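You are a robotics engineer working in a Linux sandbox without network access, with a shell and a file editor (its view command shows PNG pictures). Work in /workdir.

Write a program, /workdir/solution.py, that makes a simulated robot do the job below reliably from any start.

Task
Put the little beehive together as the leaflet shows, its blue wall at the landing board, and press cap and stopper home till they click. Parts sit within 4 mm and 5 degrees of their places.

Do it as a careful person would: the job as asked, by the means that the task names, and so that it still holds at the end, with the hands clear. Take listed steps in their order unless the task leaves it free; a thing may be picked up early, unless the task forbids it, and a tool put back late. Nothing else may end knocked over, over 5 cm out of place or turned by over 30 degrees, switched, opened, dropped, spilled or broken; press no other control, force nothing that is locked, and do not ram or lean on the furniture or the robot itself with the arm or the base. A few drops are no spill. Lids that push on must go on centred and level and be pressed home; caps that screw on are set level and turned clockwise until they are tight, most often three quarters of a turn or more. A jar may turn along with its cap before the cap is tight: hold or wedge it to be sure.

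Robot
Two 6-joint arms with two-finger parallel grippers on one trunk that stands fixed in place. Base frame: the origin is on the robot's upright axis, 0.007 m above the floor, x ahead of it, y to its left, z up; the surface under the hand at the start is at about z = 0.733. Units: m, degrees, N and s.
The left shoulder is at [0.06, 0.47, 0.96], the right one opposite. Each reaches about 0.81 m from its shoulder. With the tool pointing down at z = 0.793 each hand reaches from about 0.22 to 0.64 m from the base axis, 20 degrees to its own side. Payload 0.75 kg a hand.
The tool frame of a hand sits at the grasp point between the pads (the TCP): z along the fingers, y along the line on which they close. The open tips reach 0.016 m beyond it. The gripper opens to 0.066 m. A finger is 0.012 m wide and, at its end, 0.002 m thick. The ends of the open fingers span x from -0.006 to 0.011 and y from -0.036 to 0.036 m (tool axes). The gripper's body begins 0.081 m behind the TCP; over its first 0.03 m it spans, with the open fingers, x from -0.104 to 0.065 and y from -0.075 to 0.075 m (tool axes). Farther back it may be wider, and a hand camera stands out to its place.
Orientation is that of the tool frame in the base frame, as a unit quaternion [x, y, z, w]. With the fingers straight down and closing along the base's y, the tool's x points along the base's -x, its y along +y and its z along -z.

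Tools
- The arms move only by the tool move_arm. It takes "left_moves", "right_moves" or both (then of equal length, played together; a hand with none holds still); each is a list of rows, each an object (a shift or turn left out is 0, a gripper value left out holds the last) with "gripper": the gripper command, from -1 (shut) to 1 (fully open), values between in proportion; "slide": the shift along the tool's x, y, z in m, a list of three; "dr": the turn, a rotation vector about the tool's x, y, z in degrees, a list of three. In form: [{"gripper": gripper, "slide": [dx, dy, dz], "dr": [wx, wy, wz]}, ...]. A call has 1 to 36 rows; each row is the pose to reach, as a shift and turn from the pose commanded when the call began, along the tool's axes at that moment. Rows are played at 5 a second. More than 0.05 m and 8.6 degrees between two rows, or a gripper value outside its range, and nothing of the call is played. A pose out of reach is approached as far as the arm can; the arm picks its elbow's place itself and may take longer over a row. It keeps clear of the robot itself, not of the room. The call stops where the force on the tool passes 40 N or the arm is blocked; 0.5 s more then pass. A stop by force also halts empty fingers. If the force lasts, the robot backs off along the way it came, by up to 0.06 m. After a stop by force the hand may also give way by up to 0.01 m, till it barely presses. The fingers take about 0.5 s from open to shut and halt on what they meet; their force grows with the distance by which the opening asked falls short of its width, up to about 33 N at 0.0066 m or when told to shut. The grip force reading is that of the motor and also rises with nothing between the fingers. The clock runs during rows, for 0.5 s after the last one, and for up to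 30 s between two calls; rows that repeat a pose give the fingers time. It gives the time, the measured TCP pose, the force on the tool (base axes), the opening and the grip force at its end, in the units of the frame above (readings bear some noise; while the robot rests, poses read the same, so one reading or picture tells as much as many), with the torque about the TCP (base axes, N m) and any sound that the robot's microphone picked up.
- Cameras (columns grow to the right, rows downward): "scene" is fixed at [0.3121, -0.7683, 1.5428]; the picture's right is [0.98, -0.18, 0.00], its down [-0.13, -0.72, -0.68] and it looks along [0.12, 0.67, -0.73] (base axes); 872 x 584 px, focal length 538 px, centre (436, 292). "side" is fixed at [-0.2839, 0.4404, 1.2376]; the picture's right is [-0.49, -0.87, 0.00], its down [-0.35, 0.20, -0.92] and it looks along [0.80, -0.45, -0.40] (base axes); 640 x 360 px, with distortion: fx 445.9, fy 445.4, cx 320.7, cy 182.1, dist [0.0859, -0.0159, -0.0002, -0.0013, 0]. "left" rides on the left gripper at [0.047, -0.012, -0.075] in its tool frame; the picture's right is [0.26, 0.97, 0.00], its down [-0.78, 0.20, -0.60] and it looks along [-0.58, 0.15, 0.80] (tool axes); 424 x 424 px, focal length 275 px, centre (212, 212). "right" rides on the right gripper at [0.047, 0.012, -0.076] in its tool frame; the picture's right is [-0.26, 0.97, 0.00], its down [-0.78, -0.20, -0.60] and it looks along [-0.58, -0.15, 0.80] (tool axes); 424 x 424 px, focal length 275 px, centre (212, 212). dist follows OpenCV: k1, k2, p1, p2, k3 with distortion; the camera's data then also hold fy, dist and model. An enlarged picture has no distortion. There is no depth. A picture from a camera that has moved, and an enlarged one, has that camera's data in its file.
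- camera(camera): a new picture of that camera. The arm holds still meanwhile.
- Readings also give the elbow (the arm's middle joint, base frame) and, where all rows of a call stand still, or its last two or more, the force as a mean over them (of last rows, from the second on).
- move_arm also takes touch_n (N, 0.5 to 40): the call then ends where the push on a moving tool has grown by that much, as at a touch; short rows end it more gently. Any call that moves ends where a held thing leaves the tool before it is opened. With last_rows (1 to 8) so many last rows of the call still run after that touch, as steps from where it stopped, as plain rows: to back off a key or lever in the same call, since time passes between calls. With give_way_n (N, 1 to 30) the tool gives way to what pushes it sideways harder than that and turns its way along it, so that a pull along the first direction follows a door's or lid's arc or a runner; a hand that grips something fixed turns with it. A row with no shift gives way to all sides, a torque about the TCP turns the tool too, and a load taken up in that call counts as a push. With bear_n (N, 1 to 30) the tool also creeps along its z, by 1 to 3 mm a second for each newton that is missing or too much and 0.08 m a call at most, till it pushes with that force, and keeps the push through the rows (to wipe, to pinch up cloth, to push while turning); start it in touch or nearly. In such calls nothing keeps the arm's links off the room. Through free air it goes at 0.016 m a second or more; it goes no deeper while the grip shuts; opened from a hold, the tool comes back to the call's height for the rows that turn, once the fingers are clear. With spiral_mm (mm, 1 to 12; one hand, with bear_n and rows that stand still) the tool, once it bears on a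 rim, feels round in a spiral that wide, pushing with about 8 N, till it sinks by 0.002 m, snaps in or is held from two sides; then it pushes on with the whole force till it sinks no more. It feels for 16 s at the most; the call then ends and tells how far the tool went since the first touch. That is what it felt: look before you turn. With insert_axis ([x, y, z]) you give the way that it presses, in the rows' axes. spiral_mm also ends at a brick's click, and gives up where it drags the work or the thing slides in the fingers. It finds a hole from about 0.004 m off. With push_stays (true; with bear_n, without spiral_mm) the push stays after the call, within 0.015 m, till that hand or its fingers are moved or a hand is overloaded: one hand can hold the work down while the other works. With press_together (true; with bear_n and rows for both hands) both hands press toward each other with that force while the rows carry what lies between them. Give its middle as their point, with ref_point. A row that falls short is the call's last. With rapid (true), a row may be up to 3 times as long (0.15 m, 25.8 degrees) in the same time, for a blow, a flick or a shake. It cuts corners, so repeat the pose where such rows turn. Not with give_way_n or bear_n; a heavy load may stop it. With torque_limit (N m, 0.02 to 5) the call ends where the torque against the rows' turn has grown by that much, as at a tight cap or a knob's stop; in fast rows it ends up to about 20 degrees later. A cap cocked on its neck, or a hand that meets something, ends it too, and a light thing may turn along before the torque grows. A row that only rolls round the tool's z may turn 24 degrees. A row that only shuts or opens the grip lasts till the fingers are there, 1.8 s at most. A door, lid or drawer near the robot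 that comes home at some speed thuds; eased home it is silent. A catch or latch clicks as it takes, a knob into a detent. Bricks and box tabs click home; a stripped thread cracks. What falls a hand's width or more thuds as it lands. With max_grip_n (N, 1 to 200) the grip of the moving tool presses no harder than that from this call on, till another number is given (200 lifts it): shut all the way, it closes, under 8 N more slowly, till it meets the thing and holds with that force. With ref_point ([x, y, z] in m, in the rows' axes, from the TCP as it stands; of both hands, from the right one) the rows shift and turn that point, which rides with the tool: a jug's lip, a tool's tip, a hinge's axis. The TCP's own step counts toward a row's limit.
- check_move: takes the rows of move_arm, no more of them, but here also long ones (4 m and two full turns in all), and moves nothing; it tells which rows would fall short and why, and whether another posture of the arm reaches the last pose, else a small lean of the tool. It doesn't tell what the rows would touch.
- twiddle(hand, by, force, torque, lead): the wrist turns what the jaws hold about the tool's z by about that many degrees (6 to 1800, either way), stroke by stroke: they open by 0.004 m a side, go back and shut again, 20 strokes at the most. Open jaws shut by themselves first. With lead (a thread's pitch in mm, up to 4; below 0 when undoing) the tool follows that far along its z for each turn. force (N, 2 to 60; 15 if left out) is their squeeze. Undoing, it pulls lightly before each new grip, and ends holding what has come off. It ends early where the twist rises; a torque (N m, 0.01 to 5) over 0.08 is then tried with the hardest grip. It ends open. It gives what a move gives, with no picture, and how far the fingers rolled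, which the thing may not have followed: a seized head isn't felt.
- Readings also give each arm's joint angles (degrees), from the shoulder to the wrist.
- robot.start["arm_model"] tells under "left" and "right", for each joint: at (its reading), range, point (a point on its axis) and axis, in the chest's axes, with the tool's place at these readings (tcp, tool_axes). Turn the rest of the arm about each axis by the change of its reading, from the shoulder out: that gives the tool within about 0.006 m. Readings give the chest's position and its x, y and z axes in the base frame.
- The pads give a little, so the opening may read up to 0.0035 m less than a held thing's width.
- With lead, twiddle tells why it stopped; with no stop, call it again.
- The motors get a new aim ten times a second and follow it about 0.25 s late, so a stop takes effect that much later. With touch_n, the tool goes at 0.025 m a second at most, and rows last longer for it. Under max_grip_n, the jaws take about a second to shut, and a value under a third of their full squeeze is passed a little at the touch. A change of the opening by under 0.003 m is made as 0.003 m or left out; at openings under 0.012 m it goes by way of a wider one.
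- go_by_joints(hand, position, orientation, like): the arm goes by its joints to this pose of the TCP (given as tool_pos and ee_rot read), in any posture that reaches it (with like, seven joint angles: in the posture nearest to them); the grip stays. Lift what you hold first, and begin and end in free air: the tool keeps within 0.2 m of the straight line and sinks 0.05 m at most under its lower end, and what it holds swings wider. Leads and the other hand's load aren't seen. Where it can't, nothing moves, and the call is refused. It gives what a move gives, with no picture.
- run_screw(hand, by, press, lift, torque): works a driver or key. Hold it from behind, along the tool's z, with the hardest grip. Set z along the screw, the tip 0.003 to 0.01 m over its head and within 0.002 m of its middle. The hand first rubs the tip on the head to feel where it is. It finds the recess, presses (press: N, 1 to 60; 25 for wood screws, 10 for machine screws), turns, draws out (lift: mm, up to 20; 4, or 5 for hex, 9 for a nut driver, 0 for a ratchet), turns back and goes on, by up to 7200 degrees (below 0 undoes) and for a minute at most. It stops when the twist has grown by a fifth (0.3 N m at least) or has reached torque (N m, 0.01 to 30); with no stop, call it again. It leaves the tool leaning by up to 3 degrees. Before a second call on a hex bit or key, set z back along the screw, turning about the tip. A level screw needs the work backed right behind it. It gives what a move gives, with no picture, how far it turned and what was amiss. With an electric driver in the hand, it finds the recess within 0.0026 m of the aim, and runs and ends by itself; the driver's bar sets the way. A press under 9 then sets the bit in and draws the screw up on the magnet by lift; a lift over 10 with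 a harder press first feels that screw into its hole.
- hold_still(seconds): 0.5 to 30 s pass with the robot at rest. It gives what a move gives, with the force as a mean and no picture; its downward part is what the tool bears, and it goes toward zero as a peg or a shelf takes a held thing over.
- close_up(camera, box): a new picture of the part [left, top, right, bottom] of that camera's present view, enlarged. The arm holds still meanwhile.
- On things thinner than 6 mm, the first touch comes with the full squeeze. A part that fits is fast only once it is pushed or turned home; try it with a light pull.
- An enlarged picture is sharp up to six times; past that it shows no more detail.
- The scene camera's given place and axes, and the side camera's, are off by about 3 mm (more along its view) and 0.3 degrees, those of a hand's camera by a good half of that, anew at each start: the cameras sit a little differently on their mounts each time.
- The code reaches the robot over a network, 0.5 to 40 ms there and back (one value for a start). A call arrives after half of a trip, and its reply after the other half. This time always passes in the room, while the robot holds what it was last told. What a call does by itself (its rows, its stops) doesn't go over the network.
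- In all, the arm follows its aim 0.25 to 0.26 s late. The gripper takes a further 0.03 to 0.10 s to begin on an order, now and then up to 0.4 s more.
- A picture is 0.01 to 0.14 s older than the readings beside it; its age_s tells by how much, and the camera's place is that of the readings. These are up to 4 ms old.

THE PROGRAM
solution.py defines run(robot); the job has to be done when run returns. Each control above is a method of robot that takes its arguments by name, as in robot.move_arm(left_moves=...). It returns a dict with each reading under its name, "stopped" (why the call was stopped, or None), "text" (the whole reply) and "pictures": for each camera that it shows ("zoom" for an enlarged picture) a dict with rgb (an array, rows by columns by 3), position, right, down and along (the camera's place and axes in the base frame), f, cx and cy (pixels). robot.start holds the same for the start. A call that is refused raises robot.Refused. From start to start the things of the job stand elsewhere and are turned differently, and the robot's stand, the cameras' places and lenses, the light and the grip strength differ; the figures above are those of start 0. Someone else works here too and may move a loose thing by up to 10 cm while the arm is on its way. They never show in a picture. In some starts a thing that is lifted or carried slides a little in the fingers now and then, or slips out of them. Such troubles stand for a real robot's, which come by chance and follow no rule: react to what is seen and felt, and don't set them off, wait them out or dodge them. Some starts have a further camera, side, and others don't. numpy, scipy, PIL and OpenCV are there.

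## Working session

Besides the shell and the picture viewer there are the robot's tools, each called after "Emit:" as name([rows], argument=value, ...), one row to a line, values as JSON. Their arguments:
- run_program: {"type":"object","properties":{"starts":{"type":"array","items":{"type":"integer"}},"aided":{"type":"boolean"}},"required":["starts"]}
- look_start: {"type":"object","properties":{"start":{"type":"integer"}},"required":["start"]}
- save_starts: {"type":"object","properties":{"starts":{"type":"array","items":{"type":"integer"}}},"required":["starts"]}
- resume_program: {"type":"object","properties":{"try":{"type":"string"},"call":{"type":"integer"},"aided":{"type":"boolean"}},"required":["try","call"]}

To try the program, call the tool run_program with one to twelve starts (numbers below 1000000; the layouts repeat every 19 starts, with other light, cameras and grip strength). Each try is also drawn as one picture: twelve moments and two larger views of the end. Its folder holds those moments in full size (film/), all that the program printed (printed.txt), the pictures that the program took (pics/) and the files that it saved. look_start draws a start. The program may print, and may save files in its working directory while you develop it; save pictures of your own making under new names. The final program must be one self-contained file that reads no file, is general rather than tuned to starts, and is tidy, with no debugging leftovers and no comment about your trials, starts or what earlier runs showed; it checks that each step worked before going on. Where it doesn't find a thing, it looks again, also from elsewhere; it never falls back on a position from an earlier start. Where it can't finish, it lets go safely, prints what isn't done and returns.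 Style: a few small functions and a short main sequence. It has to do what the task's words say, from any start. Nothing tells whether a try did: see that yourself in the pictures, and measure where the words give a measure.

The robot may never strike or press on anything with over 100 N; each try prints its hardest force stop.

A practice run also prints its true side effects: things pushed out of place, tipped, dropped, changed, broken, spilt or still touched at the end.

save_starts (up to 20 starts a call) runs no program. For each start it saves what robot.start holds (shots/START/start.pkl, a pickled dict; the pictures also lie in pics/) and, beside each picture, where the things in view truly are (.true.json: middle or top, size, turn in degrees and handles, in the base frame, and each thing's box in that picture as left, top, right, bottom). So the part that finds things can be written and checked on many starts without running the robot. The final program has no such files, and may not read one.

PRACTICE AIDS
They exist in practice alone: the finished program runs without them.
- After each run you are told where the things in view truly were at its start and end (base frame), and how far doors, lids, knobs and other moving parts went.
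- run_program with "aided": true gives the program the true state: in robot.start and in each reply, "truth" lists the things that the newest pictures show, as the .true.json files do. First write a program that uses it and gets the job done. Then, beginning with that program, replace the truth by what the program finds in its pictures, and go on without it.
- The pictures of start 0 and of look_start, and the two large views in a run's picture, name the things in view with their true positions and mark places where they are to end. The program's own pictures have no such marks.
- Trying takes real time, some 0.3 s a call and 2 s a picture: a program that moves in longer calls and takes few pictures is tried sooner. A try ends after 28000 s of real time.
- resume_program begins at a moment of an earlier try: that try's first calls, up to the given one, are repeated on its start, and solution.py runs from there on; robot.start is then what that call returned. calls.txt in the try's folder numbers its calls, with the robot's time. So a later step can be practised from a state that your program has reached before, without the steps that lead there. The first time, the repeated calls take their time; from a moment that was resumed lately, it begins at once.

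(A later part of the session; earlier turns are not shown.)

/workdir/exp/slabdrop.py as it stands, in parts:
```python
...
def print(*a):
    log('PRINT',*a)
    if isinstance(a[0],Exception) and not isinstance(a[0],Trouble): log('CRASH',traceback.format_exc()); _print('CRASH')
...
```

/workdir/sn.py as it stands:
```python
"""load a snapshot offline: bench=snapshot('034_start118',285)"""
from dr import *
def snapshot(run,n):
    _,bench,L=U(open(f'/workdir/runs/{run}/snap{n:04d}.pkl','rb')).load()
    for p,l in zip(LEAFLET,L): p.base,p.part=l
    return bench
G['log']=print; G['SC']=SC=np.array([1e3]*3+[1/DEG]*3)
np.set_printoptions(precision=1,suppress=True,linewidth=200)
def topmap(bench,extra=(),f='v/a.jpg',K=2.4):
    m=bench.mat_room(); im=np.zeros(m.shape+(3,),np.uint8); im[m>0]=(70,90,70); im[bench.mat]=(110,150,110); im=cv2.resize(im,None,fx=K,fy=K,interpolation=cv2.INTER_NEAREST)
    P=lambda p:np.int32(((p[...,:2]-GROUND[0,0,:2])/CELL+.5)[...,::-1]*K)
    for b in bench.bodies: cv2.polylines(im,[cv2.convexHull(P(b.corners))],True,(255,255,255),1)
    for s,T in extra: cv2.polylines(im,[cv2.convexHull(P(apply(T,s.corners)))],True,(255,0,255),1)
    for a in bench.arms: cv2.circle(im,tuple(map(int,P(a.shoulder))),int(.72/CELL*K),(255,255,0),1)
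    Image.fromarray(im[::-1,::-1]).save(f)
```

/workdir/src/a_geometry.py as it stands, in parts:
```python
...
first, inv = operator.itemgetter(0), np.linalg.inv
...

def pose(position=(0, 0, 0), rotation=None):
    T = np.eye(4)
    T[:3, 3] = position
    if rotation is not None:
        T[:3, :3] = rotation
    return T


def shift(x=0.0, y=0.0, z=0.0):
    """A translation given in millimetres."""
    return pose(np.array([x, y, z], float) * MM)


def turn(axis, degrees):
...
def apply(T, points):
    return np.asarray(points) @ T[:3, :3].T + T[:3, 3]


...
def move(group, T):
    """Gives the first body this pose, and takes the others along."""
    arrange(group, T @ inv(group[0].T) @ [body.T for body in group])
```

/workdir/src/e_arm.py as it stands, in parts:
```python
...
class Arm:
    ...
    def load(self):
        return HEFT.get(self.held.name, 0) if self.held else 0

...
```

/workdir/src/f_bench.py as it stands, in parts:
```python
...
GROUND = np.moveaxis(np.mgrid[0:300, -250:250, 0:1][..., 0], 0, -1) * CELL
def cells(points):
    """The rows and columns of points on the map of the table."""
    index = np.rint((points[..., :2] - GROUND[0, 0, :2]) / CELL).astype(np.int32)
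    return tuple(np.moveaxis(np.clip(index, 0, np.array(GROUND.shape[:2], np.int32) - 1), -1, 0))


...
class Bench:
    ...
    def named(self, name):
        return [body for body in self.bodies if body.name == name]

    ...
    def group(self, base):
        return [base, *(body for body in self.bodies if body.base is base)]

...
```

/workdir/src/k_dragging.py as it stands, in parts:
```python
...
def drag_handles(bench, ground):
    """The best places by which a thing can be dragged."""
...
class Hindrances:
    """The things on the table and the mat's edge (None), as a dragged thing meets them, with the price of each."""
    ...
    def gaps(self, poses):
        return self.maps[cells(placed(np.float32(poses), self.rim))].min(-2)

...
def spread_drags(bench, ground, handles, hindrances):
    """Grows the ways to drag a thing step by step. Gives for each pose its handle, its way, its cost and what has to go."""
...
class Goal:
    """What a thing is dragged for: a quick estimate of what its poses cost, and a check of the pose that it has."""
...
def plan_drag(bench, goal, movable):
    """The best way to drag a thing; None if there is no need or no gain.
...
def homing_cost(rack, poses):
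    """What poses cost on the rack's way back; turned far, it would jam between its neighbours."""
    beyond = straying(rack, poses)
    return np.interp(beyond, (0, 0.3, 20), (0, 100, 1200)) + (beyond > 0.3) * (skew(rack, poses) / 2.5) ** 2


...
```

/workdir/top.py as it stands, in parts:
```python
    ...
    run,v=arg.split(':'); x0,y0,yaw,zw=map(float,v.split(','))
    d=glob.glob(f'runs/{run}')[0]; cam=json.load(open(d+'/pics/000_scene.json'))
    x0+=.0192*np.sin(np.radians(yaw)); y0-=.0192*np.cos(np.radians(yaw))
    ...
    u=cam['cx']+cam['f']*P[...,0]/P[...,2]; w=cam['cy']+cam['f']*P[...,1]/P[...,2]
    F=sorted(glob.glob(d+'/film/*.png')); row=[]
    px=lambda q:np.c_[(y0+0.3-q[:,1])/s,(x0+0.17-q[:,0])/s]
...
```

View /workdir/v/a.jpg

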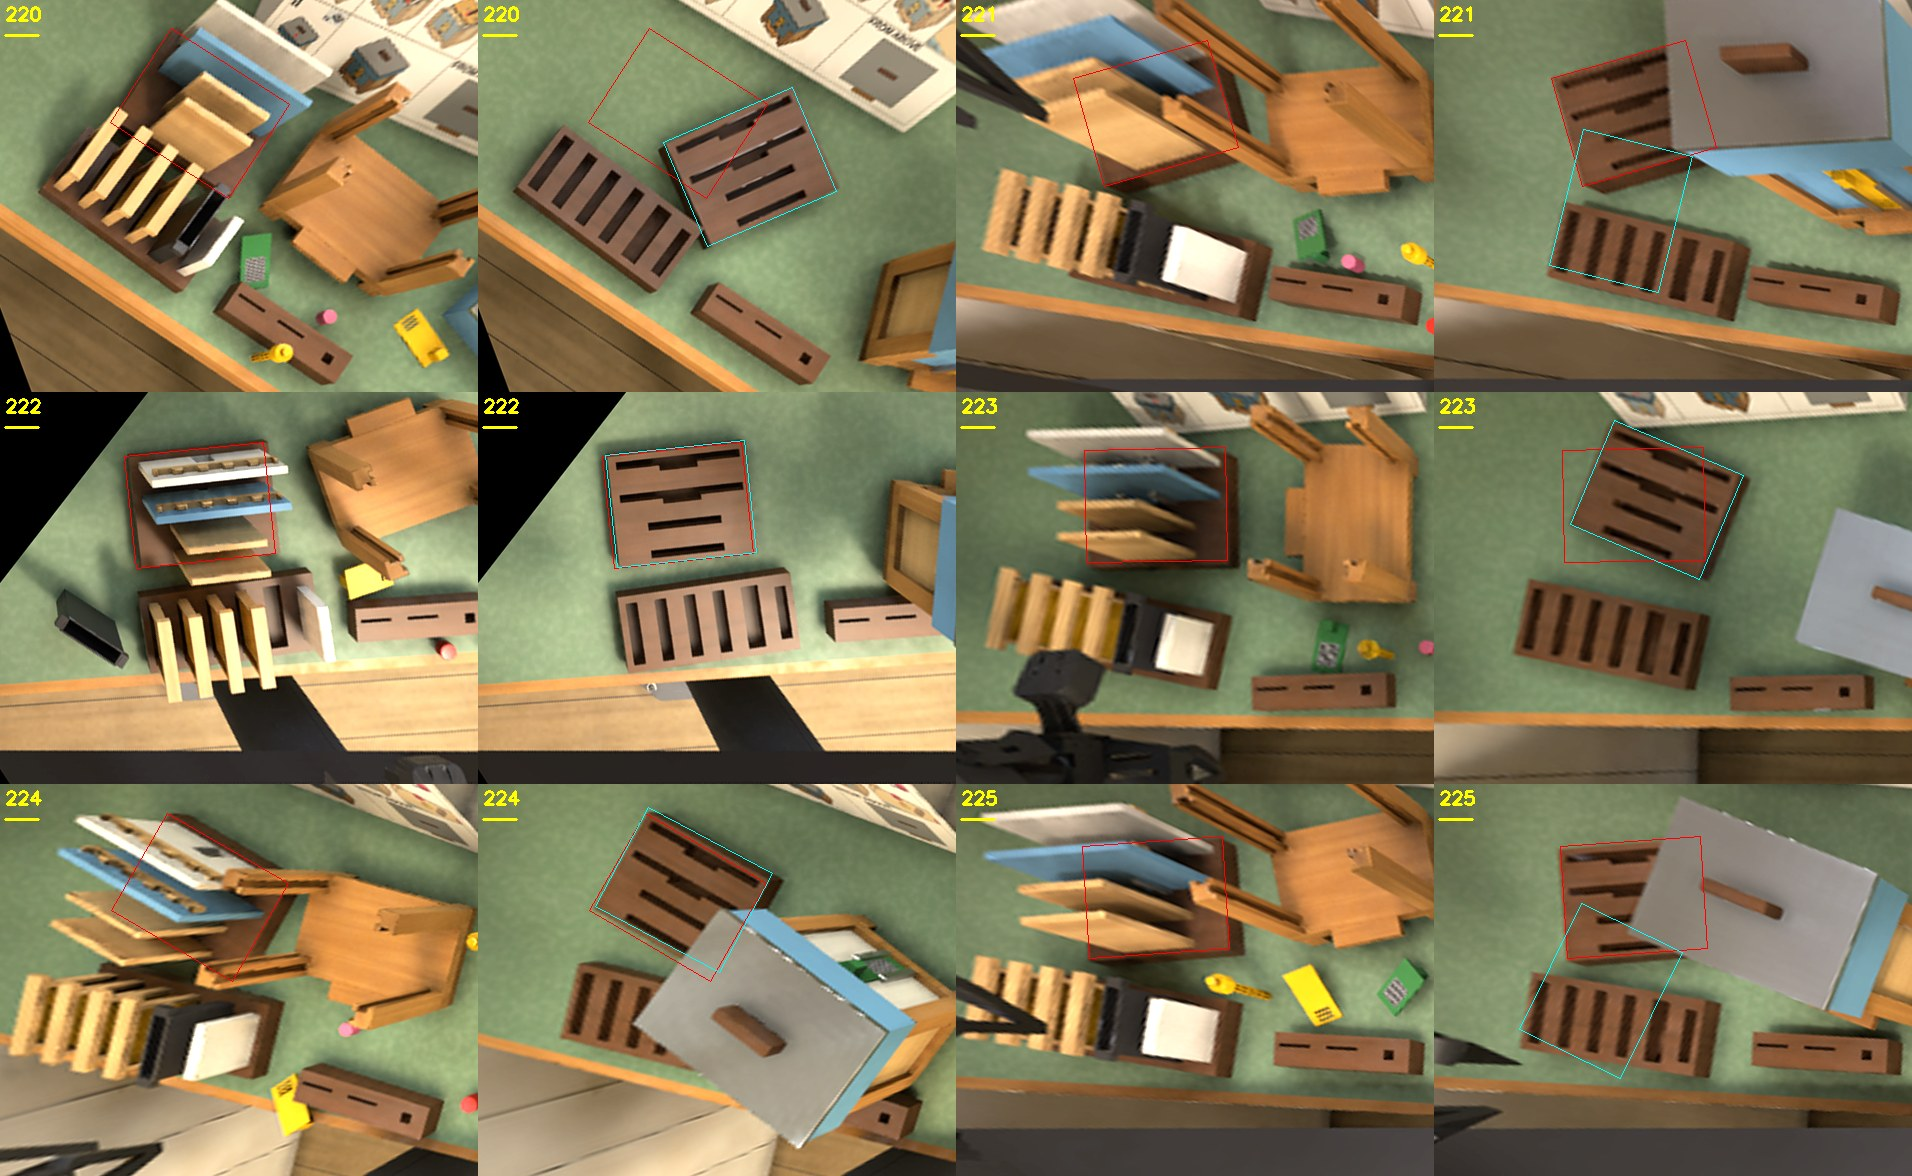

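```bash
cd /workdir && cat src/k_dragging.py
```

```text
# ---------------------------------------------------------------- drawing things within reach

FOOTING = {"floor": 115, "wall rack": 90, "roof": 120}  # how far the friction under a thing reaches from its middle (mm)
OUT_OF_REACH, PULL_COST, BARRED, STEPS = 25, 3, 500, 26
SLANTS = (10, 18, 25, 32, 38)  # how far the fingers may lean that drag the rack by a wall
COURSES = np.exp(1j * np.arange(0, 360, 5) * DEG)


def wrists(tools):
    return tools[..., :3, 3] - HAND_LENGTH * tools[..., :3, 2]


@functools.cache
def placing_needs(place):
    """Where over the floor a wrist may be to set a part in, and at what cost."""
    part, grasps = Body(place.name, SHAPES[place.name], np.eye(4)), grasps_of(place.name)
    hive = [Body("floor", SHAPES["floor"], np.eye(4))]
    hive += [Body(done.name, SHAPES[done.name], done.seats[0]) for done in LEAFLET[:LEAFLET.index(place)]]
    hands, options = hand_balls(grasps.width + 5), []
    for seat in place.seats[:2]:
        cost = grasps.price + slant_cost(part, grasps.T, seat) + nearness_cost(placed(shift(z=place.drop) @ seat @ grasps.T, hands), hive)
        options.append(np.c_[wrists(shift(z=place.entry + HOVER) @ seat @ grasps.T), cost][cost < cost.min() + 5])
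    return np.unique(np.vstack(options).round(3), axis=0)


def picking_needs(bench, part, ground, options=None, chosen=True):
    """Where over its ground a wrist may be to pinch a part, and at what cost."""
    grasps, needs = grasps_of(part.name), []
    for degrees, price in options or leans(part):
        k = np.isfinite(grasps.spans(degrees)) & chosen
        tools, hands = part.T @ grasps.askew(degrees)[k], hand_balls(grasps.spans(degrees)[k] + 8)
        cost = nearness_cost(placed(tools, hands), [bench.table, *(b for b in bench.group(ground) if b is not part)])
        cost += 2 * price + grasps.price[k] + twist_cost(part, grasps.T[k], tools) * (not options) + 4 * (1 + tools[:, 2, 2]) ** 2
        needs.append(np.c_[wrists(inv(ground.T) @ tools), cost][cost < 2 * OUT_OF_REACH])
    return np.unique(np.vstack(needs).round(3), axis=0)


def reach_cost(arms, needs, poses):
    """For each pose of a level ground, how hard it is for the arms to meet all these needs."""
    if len(poses) > 2000:
        return np.concatenate([reach_cost(arms, needs, half) for half in np.array_split(poses, 2)])
    shoulders = np.array([arm.shoulder for arm in arms]) - poses[:, None, :3, 3]
    shoulders, total = np.float32(shoulders @ poses[:, :3, :3]), 0
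    for options in map(np.float32, needs):
        at = options[:, :3]
        span = np.sqrt((shoulders ** 2).sum(2)[..., None] + (at ** 2).sum(1) - 2 * shoulders @ at.T)
        span += 2.3 * np.maximum(shoulders[:1, :, 2:] - at[:, 2] + 0.02, 0) ** 2  # the upper arm does not go below the level
        over = np.maximum(span - 0.545, 0)
        total += (options[:, 3] + np.where(span < 0.592, (over / 0.028) ** 2, OUT_OF_REACH + 300 * (over - 0.04))).min((1, 2), initial=1e4)
    return total


class Handle:
    """A place by which an arm can drag a thing, with all its grips and the cost of taking each of them now."""

    def __init__(self, bench, ground, arm, part, options, costs, here):
        grasps = grasps_of(part.name)
        self.arm, self.part, self.point = arm, part, (inv(ground.T) @ part.T @ grasps.at[here.argmax()])[:3, 3]
        fitting = np.isfinite([grasps.spans(lean) for lean, _ in options]) & here
        self.costs, self.grips = costs[fitting], [(k, options[j][0]) for j, k in zip(*np.nonzero(fitting))]
        self.holds = np.vstack([inv(ground.T) @ part.T @ grasps.askew(lean)[k] for (lean, _), k in zip(options, fitting)])
        self.needs = picking_needs(bench, part, ground, options, here)
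        self.ground, self.footing = ground, FOOTING[ground.name] * MM
        self.friction = 0.8 * sum(HEFT.get(body.name, 0) for body in bench.group(ground))
        self.toil = PULL_COST + (self.point - ground.shape.middle)[2] / (60 * MM)
        self.hooked = part is ground and self.point[2] > ground.shape.high[2]  # with the shut fingers at the end of a pocket
        self.inward = (np.clip(self.point, ground.shape.low, ground.shape.high) - self.point) * [1, 1, 0]  # for a push
        if self.hooked:
            self.inward = np.array([np.copysign(12, self.point[0]), 0, -13]) * MM

    def tipping(self, courses):
        """How hard a wall has to be held down, for the force with which it is drawn along its pocket."""
        x, _, z = self.point
        return racked(self.part) * np.abs(courses.real) * (z - 20 * MM) / (self.part.shape.high[0] - np.sign(courses.real) * x)

    @property
    def awkward(self):
        """What a step costs on each of the courses, as the thing itself has them."""
        angle = lambda way: np.abs(np.angle(COURSES * (way @ [1, -1j, 0]))) / DEG
        return (np.interp(angle(self.ground.shape.middle - self.point), (0, 90), (0.3, 0))
                + np.interp(angle(self.inward) * self.inward.any() / (1 + 2 * self.hooked), (15, 32, 33), (0, 0.6, BARRED))
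                + np.interp(self.tipping(COURSES), (0.35, 1, 1.01), (0, 1.6, BARRED)))

    def stiff(self):
        """The same handle, with the wrist keeping the thing from turning as it would."""
        handle = copy.copy(self)
        handle.footing, handle.toil = 2.5 * self.footing, self.toil + PULL_COST
        return handle

    def like(self, other):
        return self.footing == other.footing and np.allclose(self.point, other.point)

    def reaches(self, arm, poses, obstacles):
        """Which grips an arm can have at which poses of the thing."""
        postures = backward(arm.shoulder, poses @ self.holds[:, None])
        clear = np.isfinite(strain(postures))
        clear[clear] = room(arm.balls(postures[clear], 30), obstacles) > 8 * MM
        return clear

    def best_grip(self, bench, poses, obstacles):
        """How many of these poses the best grip reaches, how many all grips of both arms reach, and that grip."""
        own, others = [self.reaches(arm, poses, obstacles) for arm in (self.arm, bench.other(self.arm))]
        reached = np.cumprod(own, 1).sum(1)
        best = np.argmin(self.costs + (reached < len(poses)) * PULL_COST + 10 / (reached + 0.01))
        return reached[best], np.cumprod((own | others).sum(0) > 2).sum(), (self, *self.grips[best])


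def drag_handles(bench, ground):
    """The best places by which a thing can be dragged."""
    parts, found = [body for body in bench.group(ground) if body.name.endswith(("floor", "roof", "wall", "rack", "board"))], []
    for part, arm in itertools.product(parts, bench.arms):
        options, places = [(degrees, price / 3) for degrees, price in leans(part)], grasps_of(part.name).at[:, :3, 3]
        if racked(part):
            options = [(int(sign * slant - lean_of(part)), (slant - SLANTS[0]) / 4) for slant in SLANTS for sign in (-1, 1)]
        costs = np.array([pick_costs(bench, arm, part, 0, [option])[0] for option in options])
        for here in (places == np.unique(places, axis=0)[:, None]).all(2):
            found.append((costs[:, here].min(), arm, part, options, costs, here))
    handles = [Handle(bench, ground, *rest) for cost, *rest in sorted(found, key=first)[:14 if parts[1:] else 24] if np.isfinite(cost)]
    handles += [handle.stiff() for handle in handles if racked(handle.part) and handle.point[1] < -80 * MM]
    return [handle for handle in handles if handle.friction < 4 or not handle.hooked]


def spots(poses, points):
    """Where over the table these points of a stack of frames are, as complex numbers."""
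    return ((poses[..., :2, :3] @ points[..., None])[..., 0] + poses[..., :2, 3]) @ [1, 1j]


def pivots(point, yaws):
    """Turns about the upright through a point."""
    return np.array([pose(point) @ turn("z", yaw) @ pose(-point) for yaw in yaws])


def drawn(ground, footings, poses, points, steps):
    """The poses that a thing comes to when a point of it is drawn by a short step."""
    hand = spots(poses, points)
    lever = hand - spots(poses, ground.shape.centre)
    swing = (lever.conj() * steps).imag / (footings ** 2 + np.abs(lever) ** 2)
    origin, M = hand * (1 - np.exp(1j * swing)) + steps, np.zeros_like(poses) + np.eye(4)
    M[..., :3, :3], M[..., 0, 3], M[..., 1, 3] = about("z", swing), origin.real, origin.imag
    return M @ poses


def trail(handle, point, goal):
    """The poses that a thing goes through when a point of it is drawn straight to a spot."""
    poses = [handle.ground.T]
    for left in (3, 2, 1):
        poses.append(drawn(handle.ground, handle.footing, poses[-1], point, (goal - spots(poses[-1], point)) / left))
    return np.array(poses)


class Hindrances:
    """The things on the table and the mat's edge (None), as a dragged thing meets them, with the price of each."""

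    def __init__(self, bench, ground, movable):
        self.rim = outline(ground.shape, ground.T)
        self.bodies = [None, *(body for body in bench.resting(*bench.group(ground)) if not body.base)]
        maps = [distances(footprint(body.shape, [body.T])) if body else bench.mat_room() for body in self.bodies]
        self.maps = np.int8(np.clip(np.stack(maps, -1), -99, 99))
        self.prices = np.array([3 + min(least_pick_cost(bench, body), BARRED) + (body.shape.radius / (38 * MM)) ** 2
                                if body in movable else BARRED for body in self.bodies])
        self.elbow_room = [40 if body in movable and body.shape.radius < 0.1 else 0 for body in self.bodies]
        self.at_first = np.maximum(self.gaps(ground.T), np.where(self.prices < 8, 14, -99))

    def gaps(self, poses):
        return self.maps[cells(placed(np.float32(poses), self.rim))].min(-2)

    def met(self, poses, step):
        """Which of them are in the way to these poses, and which would be too near if the thing stayed there."""
        gaps = self.gaps(poses)
        return gaps < np.minimum(self.at_first - 4 + step / 2, 12), gaps < np.minimum(self.at_first - 4, self.elbow_room)


def spread_drags(bench, ground, handles, hindrances):
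    """Grows the ways to drag a thing step by step. Gives for each pose its handle, its way, its cost and what has to go."""
    choice = np.repeat(np.arange(len(handles)), 12)
    poses, course = np.tile(ground.T, (len(choice), 1, 1)), np.arange(len(choice)) * 30 * DEG
    struck, ways = np.zeros((len(choice), 1), bool), np.zeros((len(choice), STEPS), int)
    points, footings, awkward, toil = map(np.array, zip(*((h.point, h.footing, h.awkward, h.toil) for h in handles)))
    toil, effort, seen = toil[choice], np.zeros(len(choice)), np.zeros(0)
    for step in range(STEPS):
        k = np.repeat(np.arange(len(choice)), 12000 // max(len(choice), 1))
        choice, course, effort, ways = choice[k], course[k] + bench.random.normal(0, 0.35, len(k)), effort[k], ways[k]
        poses = drawn(ground, footings[choice], poses[k], points[choice], 15 * MM * np.exp(1j * course))
        middles, (passing, staying) = spots(poses, ground.shape.middle), hindrances.met(poses, step)
        yaws, struck = np.arctan2(poses[:, 1, 0], poses[:, 0, 0]), struck[k] | passing
        toil = toil[k] + 0.1 + 0.04 * step + awkward[choice, np.int32(np.rint((course - yaws) / (5 * DEG))) % len(COURSES)]
        prices = struck @ hindrances.prices
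        marks = np.c_[middles.real, middles.imag, yaws, course, choice, prices] / [0.01, 0.01, 0.08, 1.5, 1, 5]
        marks = np.rint(marks) @ 200.0 ** np.arange(6)
        k = np.argsort(toil + 0.3 * effort)
        k = k[np.unique(marks[k], return_index=True)[1]]
        k = bench.random.permutation(k[(prices[k] + toil[k] < BARRED) & ~np.isin(marks[k], seen)])[:4000]
        for j, handle in enumerate(handles):
            mine = k[choice[k] == j]
            effort[mine] = np.maximum(effort[mine], reach_cost(bench.arms, [handle.needs], poses[mine]))
        k = k[effort[k] < OUT_OF_REACH]
        choice, course, effort, ways, poses, struck, toil = (values[k] for values in (choice, course, effort, ways, poses, struck, toil))
        ways[:, step:], seen = len(seen) + np.arange(len(k))[:, None], np.r_[seen, marks[k]]
        yield poses, choice, ways, toil + 0.3 * effort + (struck | staying[k]) @ hindrances.prices, struck | staying[k]


def later_pick_cost(bench, part, site):
    """How hard a part will be to pick up once the hive stands at this site."""
    later, part = copy.copy(bench), copy.copy(part)
    later.bodies = [Body("hive", HIVE, site), *(body for body in bench.bodies if body.name not in ("floor", part.name))]
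    face_arms(later, part)
    return least_pick_cost(later, part)


class Goal:
    """What a thing is dragged for: a quick estimate of what its poses cost, and a check of the pose that it has."""

    def __init__(self, ground, estimate, enough, check=lambda: 0):
        self.ground, self.estimate, self.enough, self.check = ground, estimate, enough, check

    def cost(self, bench, T):
        group, now = bench.group(self.ground), self.ground.T
        move(group, T)
        checked = self.check()
        move(group, now)
        return max(checked, self.estimate(T[None])[0])


def plan_drag(bench, goal, movable):
    """The best way to drag a thing; None if there is no need or no gain.

    Gives the first grip, the poses of the whole way, how many of them that grip reaches, and the loose things in the way.
    """
    ground, now = goal.ground, goal.cost(bench, goal.ground.T)
    if now * bench.urgency < goal.enough or not (handles := drag_handles(bench, ground)):
        return None
    hindrances = Hindrances(bench, ground, movable)
    poses, choice, ways, cost, struck = map(np.concatenate, zip(*spread_drags(bench, ground, handles, hindrances)))
    cost, after = cost / bench.urgency, goal.estimate(poses)
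    near = lambda k: np.linalg.norm((poses - poses[k])[:, :2, ::3] * [0.15, 1], axis=(1, 2)) < 22 * MM
    for _ in range(120):
        if (cost + after).min(initial=now) >= 0.9 * now:
            break
        end = np.argmin(cost + after)
        way, loose = np.unique(ways[end]), list(itertools.compress(hindrances.bodies, struck[end]))
        obstacles, alike = [TRUNK, *bench.resting(*bench.group(ground), *loose)], filter(handles[choice[end]].like, handles)
        reached, covered, grip = max((handle.best_grip(bench, poses[way], obstacles) for handle in alike), key=first)
        if (stuck := max(covered, reached) if reached > 1 else reached) < len(way):
            cost[(near(way[stuck])[ways] if stuck > 2 else ways == way[stuck]).any(1) & (choice == choice[end])] = np.inf
        elif (truly := goal.cost(bench, poses[end])) > after[end] + 2:
            after = np.maximum(after, truly * near(end))
        else:
            log('   drag plan', ground.name, 'merit %.1f from %.1f' % (truly, now), offset(ground.T, poses[end])[[0, 1, 5]] * SC[[0, 1, 5]], reached, 'of', len(way), 'try', _, len(poses), [b.name for b in loose])
            return grip, poses[way], reached, loose
    return None


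def pull(handle, way, holds, lead):
    """Takes a thing through some poses by the first of the holds that reaches; gives its likely pose and the joints' next lead."""
    arm, point = handle.arm, apply(holds[0], PINCH * MM)
    start, (begin, end) = spots(arm.T, PINCH * MM), spots(way[[0, -1]], point)
    tools = pose(np.array([(start - begin).real, (start - begin).imag, 0])) @ way[1:] @ holds[:, None]
    tools = tools[np.argmin(np.maximum(np.linalg.norm(wrists(tools) - arm.shoulder, axis=2).max(1), 0.59))]
    slid = np.diff(spots(way[[0, -1]], handle.ground.shape.centre))[0]
    push = (handle.friction + 2.5 * handle.hooked) * slid / np.sqrt(abs(slid * (end - begin)))
    press = 4 * handle.hooked + 0.5 * handle.tipping(push / (way[0, :2, 0] @ [1, 1j]))
    short = arm.haul(tools, np.array([push.real, push.imag, -press]), lead)
    return trail(handle, point, begin + spots(arm.T, PINCH * MM) - start)[-1], np.clip(0.8 * lead + 0.7 * short, -2 * DEG, 2 * DEG)


def ease_back(bench, arm, wall, k, tool):
    """Takes the hand back with a wall that may have tipped up in its pocket; if the wall has come out, the hand keeps it."""
    arm.glide(tool, 4, free=False)
    seats = [leaning(wall, degrees) for degrees in (-8, 0, 8)]
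    look_among(bench, wall, swings(arm, grasps_of(wall.name).T[k]), seats)
    if np.greater(apart(wall.T, seats[1]), (10, 24)).any():
        seize(arm, wall, k)
        raise Trouble(f"the {wall.name} has come out of the rack")


def drag(bench, grip, poses):
    """Pinches a thing and draws it over the mat by stages, looking after each; the wrist turns along with it."""
    (handle, k, lean), lead = grip, 0
    arm, part, ground = handle.arm, handle.part, handle.ground
    park(bench, bench.other(arm))
    slant = lean_of(part) + lean if racked(part) else lean
    pinch(bench, arm, part, k, lean)
    slants = np.linspace(np.copysign(SLANTS[0], slant), slant, 6) - lean_of(part) if racked(part) else np.linspace(0, slant, 6)
    holds = inv(ground.T) @ part.T @ np.array([grasps_of(part.name).askew(degrees)[k] for degrees in slants])
    holds = pose(0.7 * handle.inward) @ holds
    point = apply(holds[0], PINCH * MM)
    if handle.hooked:
        arm.glide(ground.T @ holds[0], 5, free=False)
    slips = [*pivots(point, (0, -5, 5)), *(shift(y=y) for y in (-15, 15, 30) if racked(part))]
    for done, goal in enumerate(poses[:0:-3][::-1] if len(poses) > 1 else poses):
        way = trail(handle, point, spots(goal, point))
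        spare = room(placed(way, ground.shape.balls), bench.resting(*bench.group(ground)), 7 * MM)
        if done and (spare.min() < spare[0] - 3 * MM or apart(way[-1], goal)[1] > 15):
            break
        T, lead = pull(handle, way, holds, lead)
        locate(bench, ground, [*(T @ slip for slip in slips), *way[:2]])
        log('   stage', offset(way[0], way[-1])[[0, 1, 5]] * SC[[0, 1, 5]], 'went', offset(way[0], ground.T)[[0, 1, 5]] * SC[[0, 1, 5]], 'footing', handle.footing, 'crept', (apply(inv(ground.T) @ arm.T, PINCH * MM) - point) * 1e3)
        crept = (apply(inv(ground.T) @ arm.T, PINCH * MM) - point) * [1, not racked(part), 1]
        if np.linalg.norm(crept) > (13 if handle.hooked else 22 if handle.inward.any() else 9) * MM:
            if racked(part):
                ease_back(bench, arm, part, k, pose(-ground.T[:3, :3] @ crept) @ arm.T)
            break
    let_go(bench, arm, part)
    locate(bench, ground, [ground.T @ slip for slip in slips])
    log('   DRAGGED', offset(poses[-1], ground.T) * SC)


# ---------------------------------------------------------------- making room

def free_seats(bench, arm, part, attitude, swept):
    """Poses on the bare mat, clear of the swept area and apart from each other, that suit a part, with their costs."""
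    taken = footprints(bench.resting(part))
    spare = np.minimum(np.minimum(distances(swept) - 10, distances(taken)), bench.mat_room() - 15 + part.shape.radius / (6 * MM))
    turned = [bench.table.T @ turn("z", heading(part.T @ inv(attitude)) + yaw) @ attitude for yaw in range(-90, 91, 15)]
    seats = (np.array([pose(spot) for spot in GROUND[::4, ::4][spare[::4, ::4] > 20]])[:, None] @ turned).reshape(-1, 4, 4)
    gap = spare[cells(placed(np.float32(seats), outline(part.shape, attitude)))].min(1)
    few = bench.random.permutation(np.nonzero(gap > 12)[0])[:3000]
    seats, gap, model = seats[few], gap[few], Body(part.name, part.shape, turned[0])
    cost = reach_cost([arm], [picking_needs(bench, model, bench.table)], seats @ inv(model.T) @ bench.table.T)
    cost += (np.maximum(50 - gap, 0) / 25) ** 2 + np.linalg.norm((seats - part.T) * [0.3, 0.3, 0.3, 4], axis=(1, 2))
    for _ in range(30):
        if cost.min(initial=np.inf) < 15:
            k = cost.argmin()
            yield cost[k], seats[k]
            cost[np.linalg.norm((seats - seats[k]) * ([part.shape.radius / 2] * 3 + [1]), axis=(1, 2)) < 40 * MM] = np.inf


def possible_holds(bench, arm, part):
    """The holds that an arm can get on a part, from the table or by hand-overs, with their widths and costs."""
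    grasps, holder = grasps_of(part.name), part.base
    if holder not in bench.arms:
        return grasps.T, grasps.width, pick_costs(bench, arm, part)[0]
    costs = HAND_OVER_COST * (1 + len(part.misses)) + grasps.beside(holder.hold, holder.gap)
    if arm is not holder:
        return grasps.T, grasps.width, costs
    costs = HAND_OVER_COST + (costs[:, None] + grasps.pairs).min(0)
    return np.vstack([[arm.hold], grasps.T]), np.r_[arm.gap, grasps.width], np.r_[0, costs]


def resting_attitudes(bench, part):
    """How a part may be put on the table, each with its cost; at the worst, as it hangs in the hand."""
    attitudes = [(max(lying(part.shape), key=lambda T: T[2, :3] @ part.T[2, :3]), 0), (attitudes_of(part.name, fallen=False)[0], 0)]
    if part.base in bench.arms:
        hanging = Body(part.name, part.shape, turn("y", 180) @ inv(part.base.hold))
        attitudes.append((pose(-np.r_[hanging.middle[:2], hanging.corners[:, 2].min()]) @ hanging.T, 20))
    return attitudes


def waiting_place(bench, part, swept, site):
    """The spot on the table from which a part can best be fetched later, with the cost of putting it there."""
    best, held = (np.inf, None), part.base in bench.arms
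    builder = min(bench.arms, key=lambda arm: np.linalg.norm(arm.shoulder - site[:3, 3]))
    for arm in sorted(bench.arms, key=lambda arm: (arm is not part.base, arm is not builder)):
        holds, widths, picks = possible_holds(bench, arm, part)
        picks += HAND_OVER_COST * (arm is not builder)
        few = picks < picks.min() + (20 if held else 6)
        for attitude, price in resting_attitudes(bench, part):
            for cost, seat in free_seats(bench, arm, part, attitude, swept):
                if cost + price + picks.min() < best[0]:
                    place = Place(part.name, [seat], entry=10)
                    cost += price + (picks[few] + place_costs(bench, arm, part, place, holds[few], widths[few])[0]).min()
                    if cost < best[0]:
                        later = later_pick_cost(bench, Body(part.name, part.shape, seat), site)
                        best = min(best, (cost + (min(later, BARRED) if held else later), place), key=first)
    return best


def set_aside(bench, part, swept, site):
    """Gets a loose thing out of the swept area and out of the hive's shadow; tells whether it was moved."""
    cost, place = waiting_place(bench, part, swept, site)
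    if part.name == "roof" and not part.base and cost > 8:
        goal, away = picking_goal(bench, part, site), distances(swept)
        overlap = lambda poses: np.maximum(20 - away[cells(placed(np.float32(poses), outline(part.shape, part.T)))].min(1), 0)
        if bring(bench, Goal(part, lambda poses: goal.estimate(poses) + 2 * overlap(poses), 10, goal.check), swept):
            return True
    if place:
        put_down(bench, fetch(bench, part, place), place)
    return place is not None


def fetch_hemmed_in(bench, swept, site):
    """Moves the loose parts that would be much harder to get at once the hive stands at this site."""
    for part in bench.loose():
        if part.middle[0] < TRUNK.shape.high[0]:
            bring_part(bench, part)
        if later_pick_cost(bench, part, site) > least_pick_cost(bench, part) + 5:
            set_aside(bench, part, swept, site)


def bring(bench, goal, reserved=False, pulls=8):
    """Drags a thing, in as many pulls as are of use, to where its pose has the least cost; tells whether it was moved."""
    ground, movable, moved = goal.ground, bench.loose(), False
    for _ in range(pulls):
        if not (plan := plan_drag(bench, goal, movable)):
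            break
        grip, poses, reached, loose = plan
        swept, site = footprint(ground.shape, poses) | reserved, poses[-1] if ground is bench.floor else bench.floor.T
        for part in sorted(loose, key=lambda body: (body.shape.radius < 0.1, body.name == "roof", least_pick_cost(bench, body))):
            if not set_aside(bench, part, swept, site):
                movable.remove(part)
                break
        else:
            if ground is bench.floor:
                fetch_hemmed_in(bench, swept, site)
            drag(bench, grip, poses[:reached])
            moved = True
    return moved


def picking_goal(bench, ground, site):
    """To get at the roof, or at all the walls in their rack, with the hive at this site."""
    parts = bench.group(ground)[1:] or [ground]
    needs = [picking_needs(bench, part, ground) for part in parts]
    ground.home = ground.T if ground.home is None else ground.home
    bother = lambda poses: racked(parts[0]) * np.interp(straying(ground, poses), (0, 0.3, 20), (0, 4, 10))
    return Goal(ground, lambda poses: reach_cost(bench.arms, needs, poses) + bother(poses), 10,
                lambda: sum(min(later_pick_cost(bench, part, site), OUT_OF_REACH) for part in parts))


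def rack_way(bench):
    """A map of where the wall rack would be drawn if the hive were out of the way."""
    without = copy.copy(bench)
    without.bodies = bench.resting(bench.floor)
    plans = [plan_drag(without, picking_goal(without, rack, np.eye(4)), without.loose()) for rack in bench.named("wall rack")]
    return footprint(SHAPES["wall rack"], [T for plan in plans if plan for T in plan[1]])


def shadow_cost(bench, part):
    """Gives a quick estimate, for poses of the hive, of how much they add to the cost of picking up a part."""
    without, grasps, options = copy.copy(bench), grasps_of(part.name), [(2 * OUT_OF_REACH, distances(bench.mat & False))]
    without.bodies = bench.resting(*bench.group(bench.floor))
    face_arms(without, part)
    for arm in bench.arms:
        costs, leans = pick_costs(without, arm, part)
        for k in np.argsort(costs)[:min(np.isfinite(costs).sum(), 30):2]:
            tools = part.T @ grasps.askew(leans[k])[k] @ [np.eye(4), shift(z=-50)]
            balls = arm.balls(backward(arm.shoulder, tools), grasps.width[k] + 8).reshape(-1, 4)
            balls, covered = balls[balls[:, 2] - balls[:, 3] < bench.table.T[2, 3] + HIVE.high[2]], np.zeros_like(bench.mat, np.uint8)
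            for row, column, radius in zip(*cells(balls), balls[:, 3]):
                cv2.circle(covered, (int(column), int(row)), int(radius / CELL), 1, -1)
            options.append((costs[k], distances(covered > 0)))
    ends = lambda poses: cells(placed(poses, np.array([(-40, 0, 0, 0), (40, 0, 0, 0)]) * MM))
    least = min(map(first, options))
    return lambda poses: np.min([cost + np.maximum(122 - away[ends(poses)].min(1), 0) for cost, away in options], 0) - least


def bring_hive(bench, part, place):
    """Sees to it that the arms get to the hive's empty places, this one above all, and to the parts round it."""
    floor, needs = bench.floor, [placing_needs(empty) for empty in LEAFLET if not empty.part]
    begun = len(bench.group(floor)) > 1
    shadows = [shadow_cost(bench, body) for body in bench.loose() if (body is part or not begun) and least_pick_cost(bench, body) > 10]
    reach = lambda poses: 1.5 * reach_cost(bench.arms, needs, poses) + sum(shadow(poses) for shadow in shadows)
    check = lambda: 2 * min(OUT_OF_REACH, *map(np.min, onward_costs(bench, part, place, 0).values()))
    if begun:
        bring(bench, Goal(floor, reach, 1.8 * OUT_OF_REACH, check))
    else:
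        away = distances(rack_way(bench))
        bring(bench, Goal(floor, lambda poses: reach(poses) + np.maximum(160 - away[cells(poses[:, :3, 3])], 0) / 2, 26, check))
        fetch_hemmed_in(bench, footprint(floor.shape, [floor.T]), floor.T)


def skew(body, poses):
    return np.linalg.norm((poses - body.home)[:, :2, 0], axis=1) / DEG


def straying(body, poses):
    """By how much these poses of a thing that is no part of the hive lie too far from where it stood."""
    away = np.linalg.norm((poses - body.home) @ np.r_[body.shape.middle, 1], axis=1) / MM
    return np.linalg.norm(np.maximum([away / 30, skew(body, poses) / 18], 1) - 1, axis=0)


def homing_cost(rack, poses):
    """What poses cost on the rack's way back; turned far, it would jam between its neighbours."""
    beyond = straying(rack, poses)
    return np.interp(beyond, (0, 0.3, 20), (0, 100, 1200)) + (beyond > 0.3) * (skew(rack, poses) / 2.5) ** 2


def put_rack_back(bench):
    """Slides the emptied wall rack back to where it stood."""
    for rack in bench.named("wall rack"):
        if rack.home is not None:
            bring(bench, Goal(rack, functools.partial(homing_cost, rack), 96), pulls=14)
            if straying(rack, rack.T[None])[0] > 0.6:
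                print("The wall rack is not back where it stood.")
```

```bash
cd /workdir && cat rk2.py; tail -3 runs/088_start220/calls.txt | cut -c1-250; ls runs/088_start220/film | head -20; ls runs/088_start220/pics | tail -4
```

```text
"""offline: rack homing with noisy drags from perturbed poses. python3 rk2.py K N RUN:call ..."""
from sn import *
import time
G['log']=lambda *a:None
K=float(sys.argv[1]); rng=np.random.default_rng(0)
def fake(bench,grip,poses):
    h,k,lean=grip; g=h.ground; d=offset(g.T,poses[-1]); p0,p1=apply(g.T,h.point),apply(poses[-1],h.point)
    p1=p0+(p1-p0)*rng.uniform(.8,1.02)+rng.normal(0,.002,3)*[1,1,0]
    g.T=pose(p1)@turn('z',d[5]/DEG*rng.uniform(.6,1))@pose(-p0)@g.T; out.append(off())
G['drag']=fake
for a in sys.argv[3:]:
  for j in range(int(sys.argv[2])):
    run,n=a.split(':'); b=snapshot(run,int(n)); r=b.named('wall rack')[0]
    if r.home is None: continue
    R=np.random.default_rng(j); hi=Hindrances(b,r,[]); t=time.process_time()
    while j:
        T=shift(*R.normal(0,15,2))@r.T@turn('z',R.normal(0,10))
        if hi.gaps(T).min()>8: r.T=T; break
    off=lambda:'%.0f/%.0f'%(np.linalg.norm(apply(r.home,r.shape.middle)-r.middle)*1e3,offset(r.home,r.T)[5]/DEG)
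    out=[off()]
    if K<0: put_rack_back(b)
    else:
        b.urgency=int(os.environ.get('U',1)); G['MARGIN']=float(os.environ.get('M',12))
        tw=lambda poses:np.linalg.norm((poses-r.home)[:,:2,0],axis=1)/DEG
        bring(b,Goal(r,lambda poses:np.interp(straying(r,poses),(0,0.3,20),(0,25,300))+K*(straying(r,poses)>.3)*(tw(poses)/10)**2,24*b.urgency),pulls=14)
    print(run,j,*out,'BAD' if straying(r,r.T[None])[0]>.6 else 'ok','cpu %.0f'%(time.process_time()-t),flush=True)
    if straying(r,r.T[None])[0]>.6 and os.environ.get('SHOW'):
        H=drag_handles(b,r); hi=Hindrances(b,r,[]); print('   gaps',hi.gaps(r.T))
        if H:
          poses, choice, ways, cost, struck = map(np.concatenate, zip(*spread_drags(b, r, H, hi))); s=straying(r,poses)
          print('   now %.1f'%straying(r,r.T[None])[0],*['%s(%.0f,%.0f):%d/%.1f'%(h.arm.side[0],*h.point[:2]*1e3,(choice==j).sum(),s[choice==j].min(initial=9)) for j,h in enumerate(H)])
        topmap(b,[(r.shape,r.home)],'v/t.png',K=3); IMS=globals().get('IMS',[])+[np.array(Image.open('v/t.png'))[200:600,420:860]]
if 'IMS' in globals():
    while len(IMS)%4: IMS.append(IMS[0]*0)
    Image.fromarray(np.vstack([np.hstack(IMS[i:i+4]) for i in range(0,len(IMS),4)])).save('v/a.jpg',quality=90)
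2378 2307.9 s close_up
2379 2308.0 s close_up
2380 2314.2 s move_arm
00_0s.png
01_47s.png
02_128s.png
03_204s.png
04_319s.png
05_628s.png
06_782s.png
07_1030s.png
08_1275s.png
09_1570s.png
10_2144s.png
11_2314s.png
998_zoom.json
998_zoom.png
999_right.json
999_right.png
```

```bash
cd /workdir && export OMP_NUM_THREADS=1 OPENBLAS_NUM_THREADS=1; cat > /tmp/f.py <<'E'
import json,glob,numpy as np,cv2
from PIL import Image
d='runs/088_start220'; cam=json.load(open(d+'/pics/000_scene.json'))
R=np.array([cam[k] for k in('right','down','along')]); p=np.array(cam['position']); s=.002
X,Y=np.mgrid[.92:.2:-s,.42:-.5:-s]; P=(np.stack([X,Y,X*0+.77],-1)-p)@R.T
u=cam['cx']+cam['f']*P[...,0]/P[...,2]; w=cam['cy']+cam['f']*P[...,1]/P[...,2]; T=[]
for f in sorted(glob.glob(d+'/film/*.png')):
    im=np.array(Image.open(f).convert('RGB')); H,W=im.shape[:2]; k=min(W/(2*cam['cx']),H/(2*cam['cy']))
    t=cv2.remap(im,np.float32((u-cam['cx'])*k+W/2-.5),np.float32((w-cam['cy'])*k+H/2-.5),cv2.INTER_CUBIC); t=np.uint8(np.clip(t*1.4,0,255)); cv2.putText(t,f[-12:-4],(5,20),0,.6,(255,255,0),2); T.append(t)
Image.fromarray(np.vstack([np.hstack(T[i:i+4]) for i in (0,4,8)])).save('v/a.jpg',quality=85)
E
python3 /tmp/f.py; awk '$1>2150' runs/088_start220/calls.txt | grep move_arm | awk '{printf "%s:%s ",$1,$2}' | cut -c1-1500
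```

```text
2152:2146.3 2153:2147.7 2163:2157.0 2168:2158.5 2173:2160.2 2174:2160.9 2175:2161.7 2176:2162.4 2177:2163.6 2178:2165.1 2182:2170.2 2187:2172.2 2192:2174.3 2193:2175.1 2194:2176.5 2199:2178.8 2204:2181.0 2205:2181.8 2206:2182.5 2207:2183.7 2208:2185.0 2218:2193.0 2223:2194.5 2228:2196.2 2229:2197.0 2230:2197.7 2231:2198.5 2232:2199.2 2233:2200.4 2234:2201.9 2238:2207.2 2242:2208.8 2247:2211.1 2248:2211.8 2249:2212.6 2250:2213.6 2251:2214.9 2256:2217.2 2261:2219.3 2262:2220.1 2263:2220.8 2264:2222.0 2265:2223.4 2275:2230.9 2280:2233.0 2285:2234.9 2286:2235.7 2287:2236.4 2288:2237.6 2289:2239.1 2294:2245.6 2299:2247.6 2300:2248.4 2301:2249.9 2306:2252.1 2309:2253.6 2310:2254.4 2311:2255.1 2312:2255.9 2313:2256.6 2314:2257.4 2315:2258.3 2316:2259.1 2317:2260.1 2318:2261.6 2321:2263.0 2326:2265.4 2327:2266.8 2335:2274.1 2336:2278.0 2342:2281.2 2347:2283.1 2348:2283.8 2349:2284.6 2350:2285.3 2351:2286.4 2352:2287.6 2353:2291.1 2354:2291.8 2362:2298.2 2363:2299.2 2371:2303.8 2372:2305.2 2380:2314.2 
```

View /workdir/v/a.jpg

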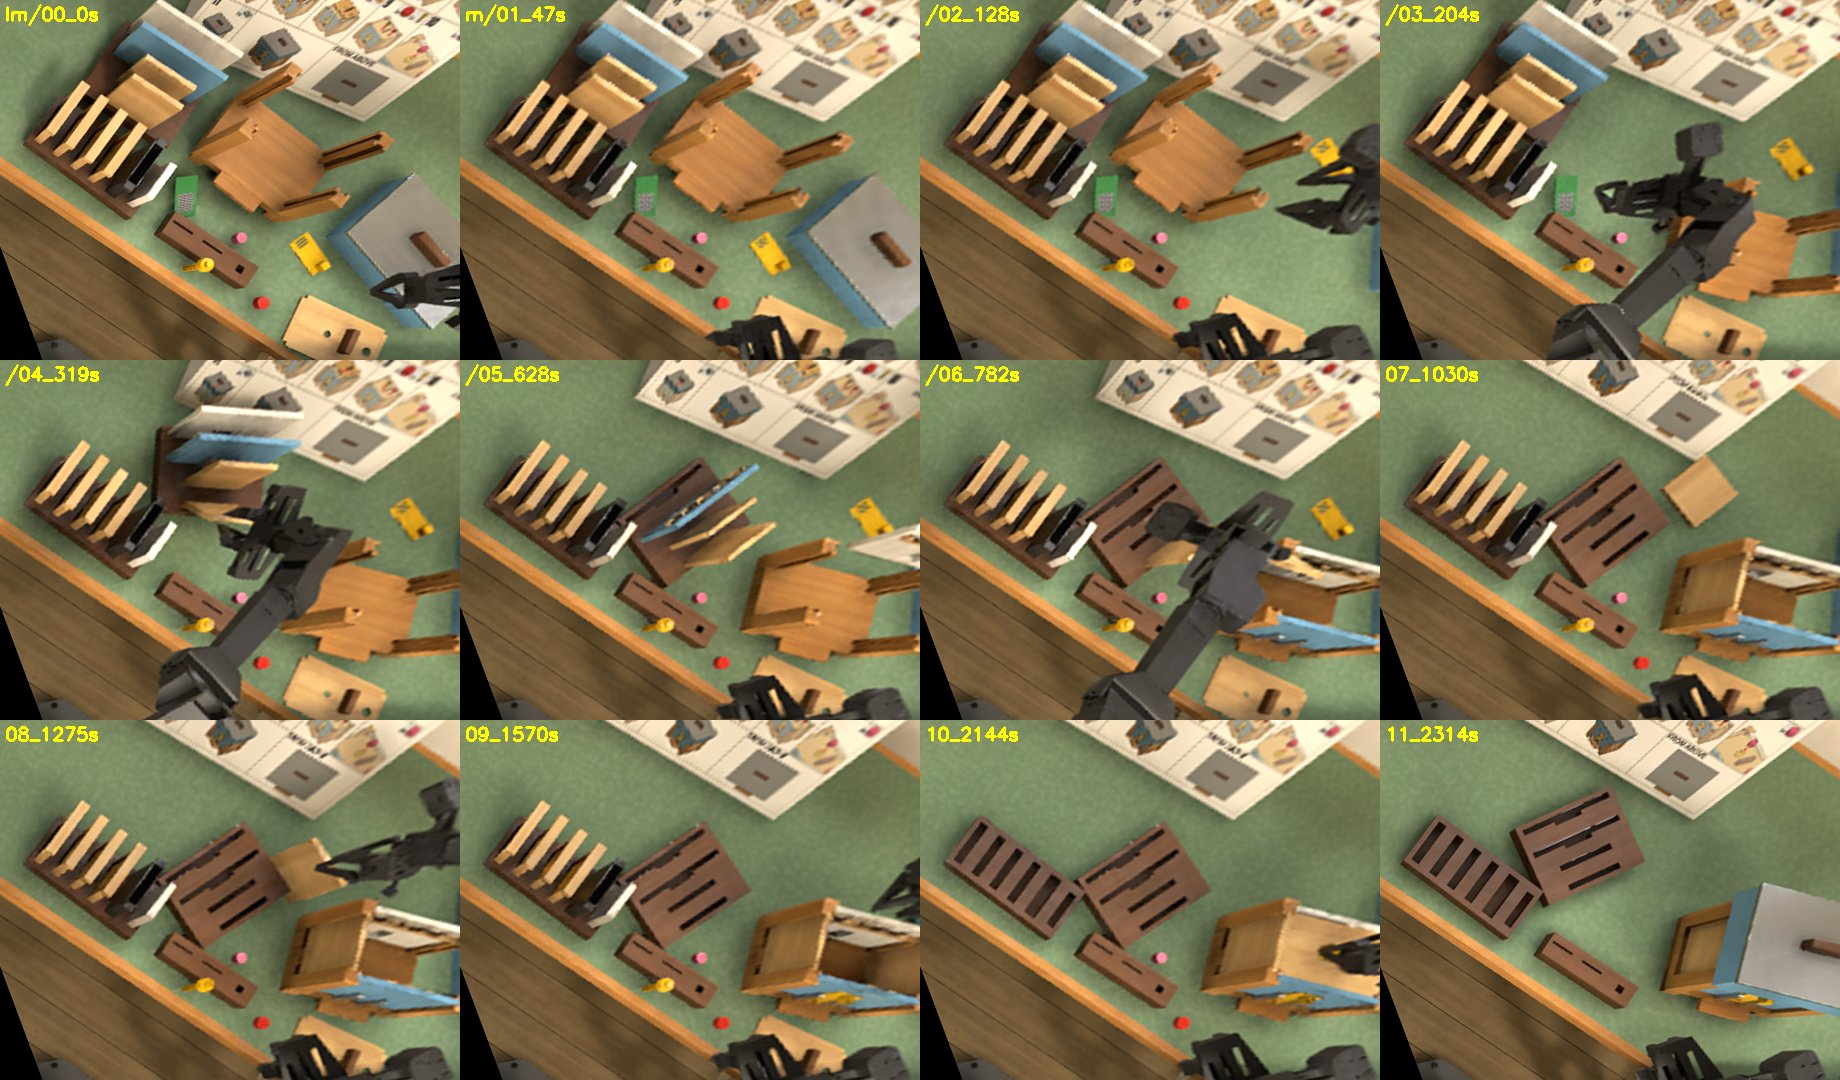

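```bash
cd /workdir && export OMP_NUM_THREADS=1 OPENBLAS_NUM_THREADS=1; cat > s220.py <<'E'
from sn import *
def state220(end=False):
    b=snapshot('069_start201',1792); r=b.named('wall rack')[0]
    home=pose(np.array([.766,.121,.7495]))@turn('z',-123); M=home@inv(r.home)
    for x in b.bodies: x.T=M@x.T
    b.table.T=shift(z=749.5); r.home=home
    c=cells(apply(inv(M),GROUND.reshape(-1,3)).reshape(GROUND.shape)); b.mat=b.mat[c]; b.beyond=b.beyond[c]
    move(b.group(b.floor),pose(np.array([.4265,-.278,.7495]))@turn('z',-104))
    px=lambda u,v:np.array([.92-.002*v,.42-.002*u,.7495])
    m,yaw=(px(196,127),-123+56) if end else (px(227,166),-123+69)
    r.T=pose(m)@turn('z',yaw)@pose(-r.shape.middle*[1,1,0])
    return b
if __name__=='__main__':
    I=[]
    for end in (0,1):
        b=state220(end); r=b.named('wall rack')[0]
        H=drag_handles(b,r); hi=Hindrances(b,r,[]); print('   gaps',hi.gaps(r.T),[x and x.name for x in hi.bodies])
        poses, choice, ways, cost, struck = map(np.concatenate, zip(*spread_drags(b, r, H, hi))); s=homing_cost(r,poses)
        print('   now %.1f'%homing_cost(r,r.T[None])[0],*['%s(%.0f,%.0f):%d/%.0f'%(h.arm.side[0],*h.point[:2]*1e3,(choice==j).sum(),s[choice==j].min(initial=9999)) for j,h in enumerate(H)])
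        p=plan_drag(b,Goal(r,functools.partial(homing_cost,r),96),[])
        topmap(b,[(r.shape,r.home)]+([(r.shape,p[1][-1])] if p else []),'v/t.png',K=4); I.append(np.array(Image.open('v/t.png'))[250:950,550:1500])
    Image.fromarray(np.hstack(I)).save('v/a.jpg')
E
python3 s220.py
```

```text
   gaps [67 51 14  8] [None, 'floor', 'holder', 'frame rack']
   now 1159.5 r(-40,-46):23/689 l(-78,-0):31/710 r(-40,-88):20/657 l(-40,-88):19/659 l(-40,-99):4196/491 r(-45,-116):43/670 l(-118,-19):50/1059 r(-90,-116):67/616 l(-40,-46):18/690 l(-45,-116):52/752 l(-90,78):40/1204 r(40,-88):781/1144 r(-40,-99):4339/472 r(0,-99):3966/639 l(-90,-116):47/557 r(0,-116):71/1018 r(40,-99):3195/622 l(-118,-50):43/1174 r(-78,-0):21/638
   drag plan wall rack merit 622.2 from 1159.5 [ 75.    3.6 -28.2] 8 of 8 try 4 17190 []
   gaps [19 99 59 -4] [None, 'floor', 'holder', 'frame rack']
   now 768.2 l(-40,-88):6/685 l(-78,-0):32/680 l(-90,-116):3/692 l(-40,-99):6323/601 l(-45,-116):2/693 l(-40,-46):9/804 l(-118,45):6/731 r(45,-116):2/753 r(-45,-116):2/693 l(-0,-99):3984/562
   drag plan wall rack merit 679.6 from 768.2 [ 7.7  4.1 -4.6] 1 of 1 try 3 8455 []
```

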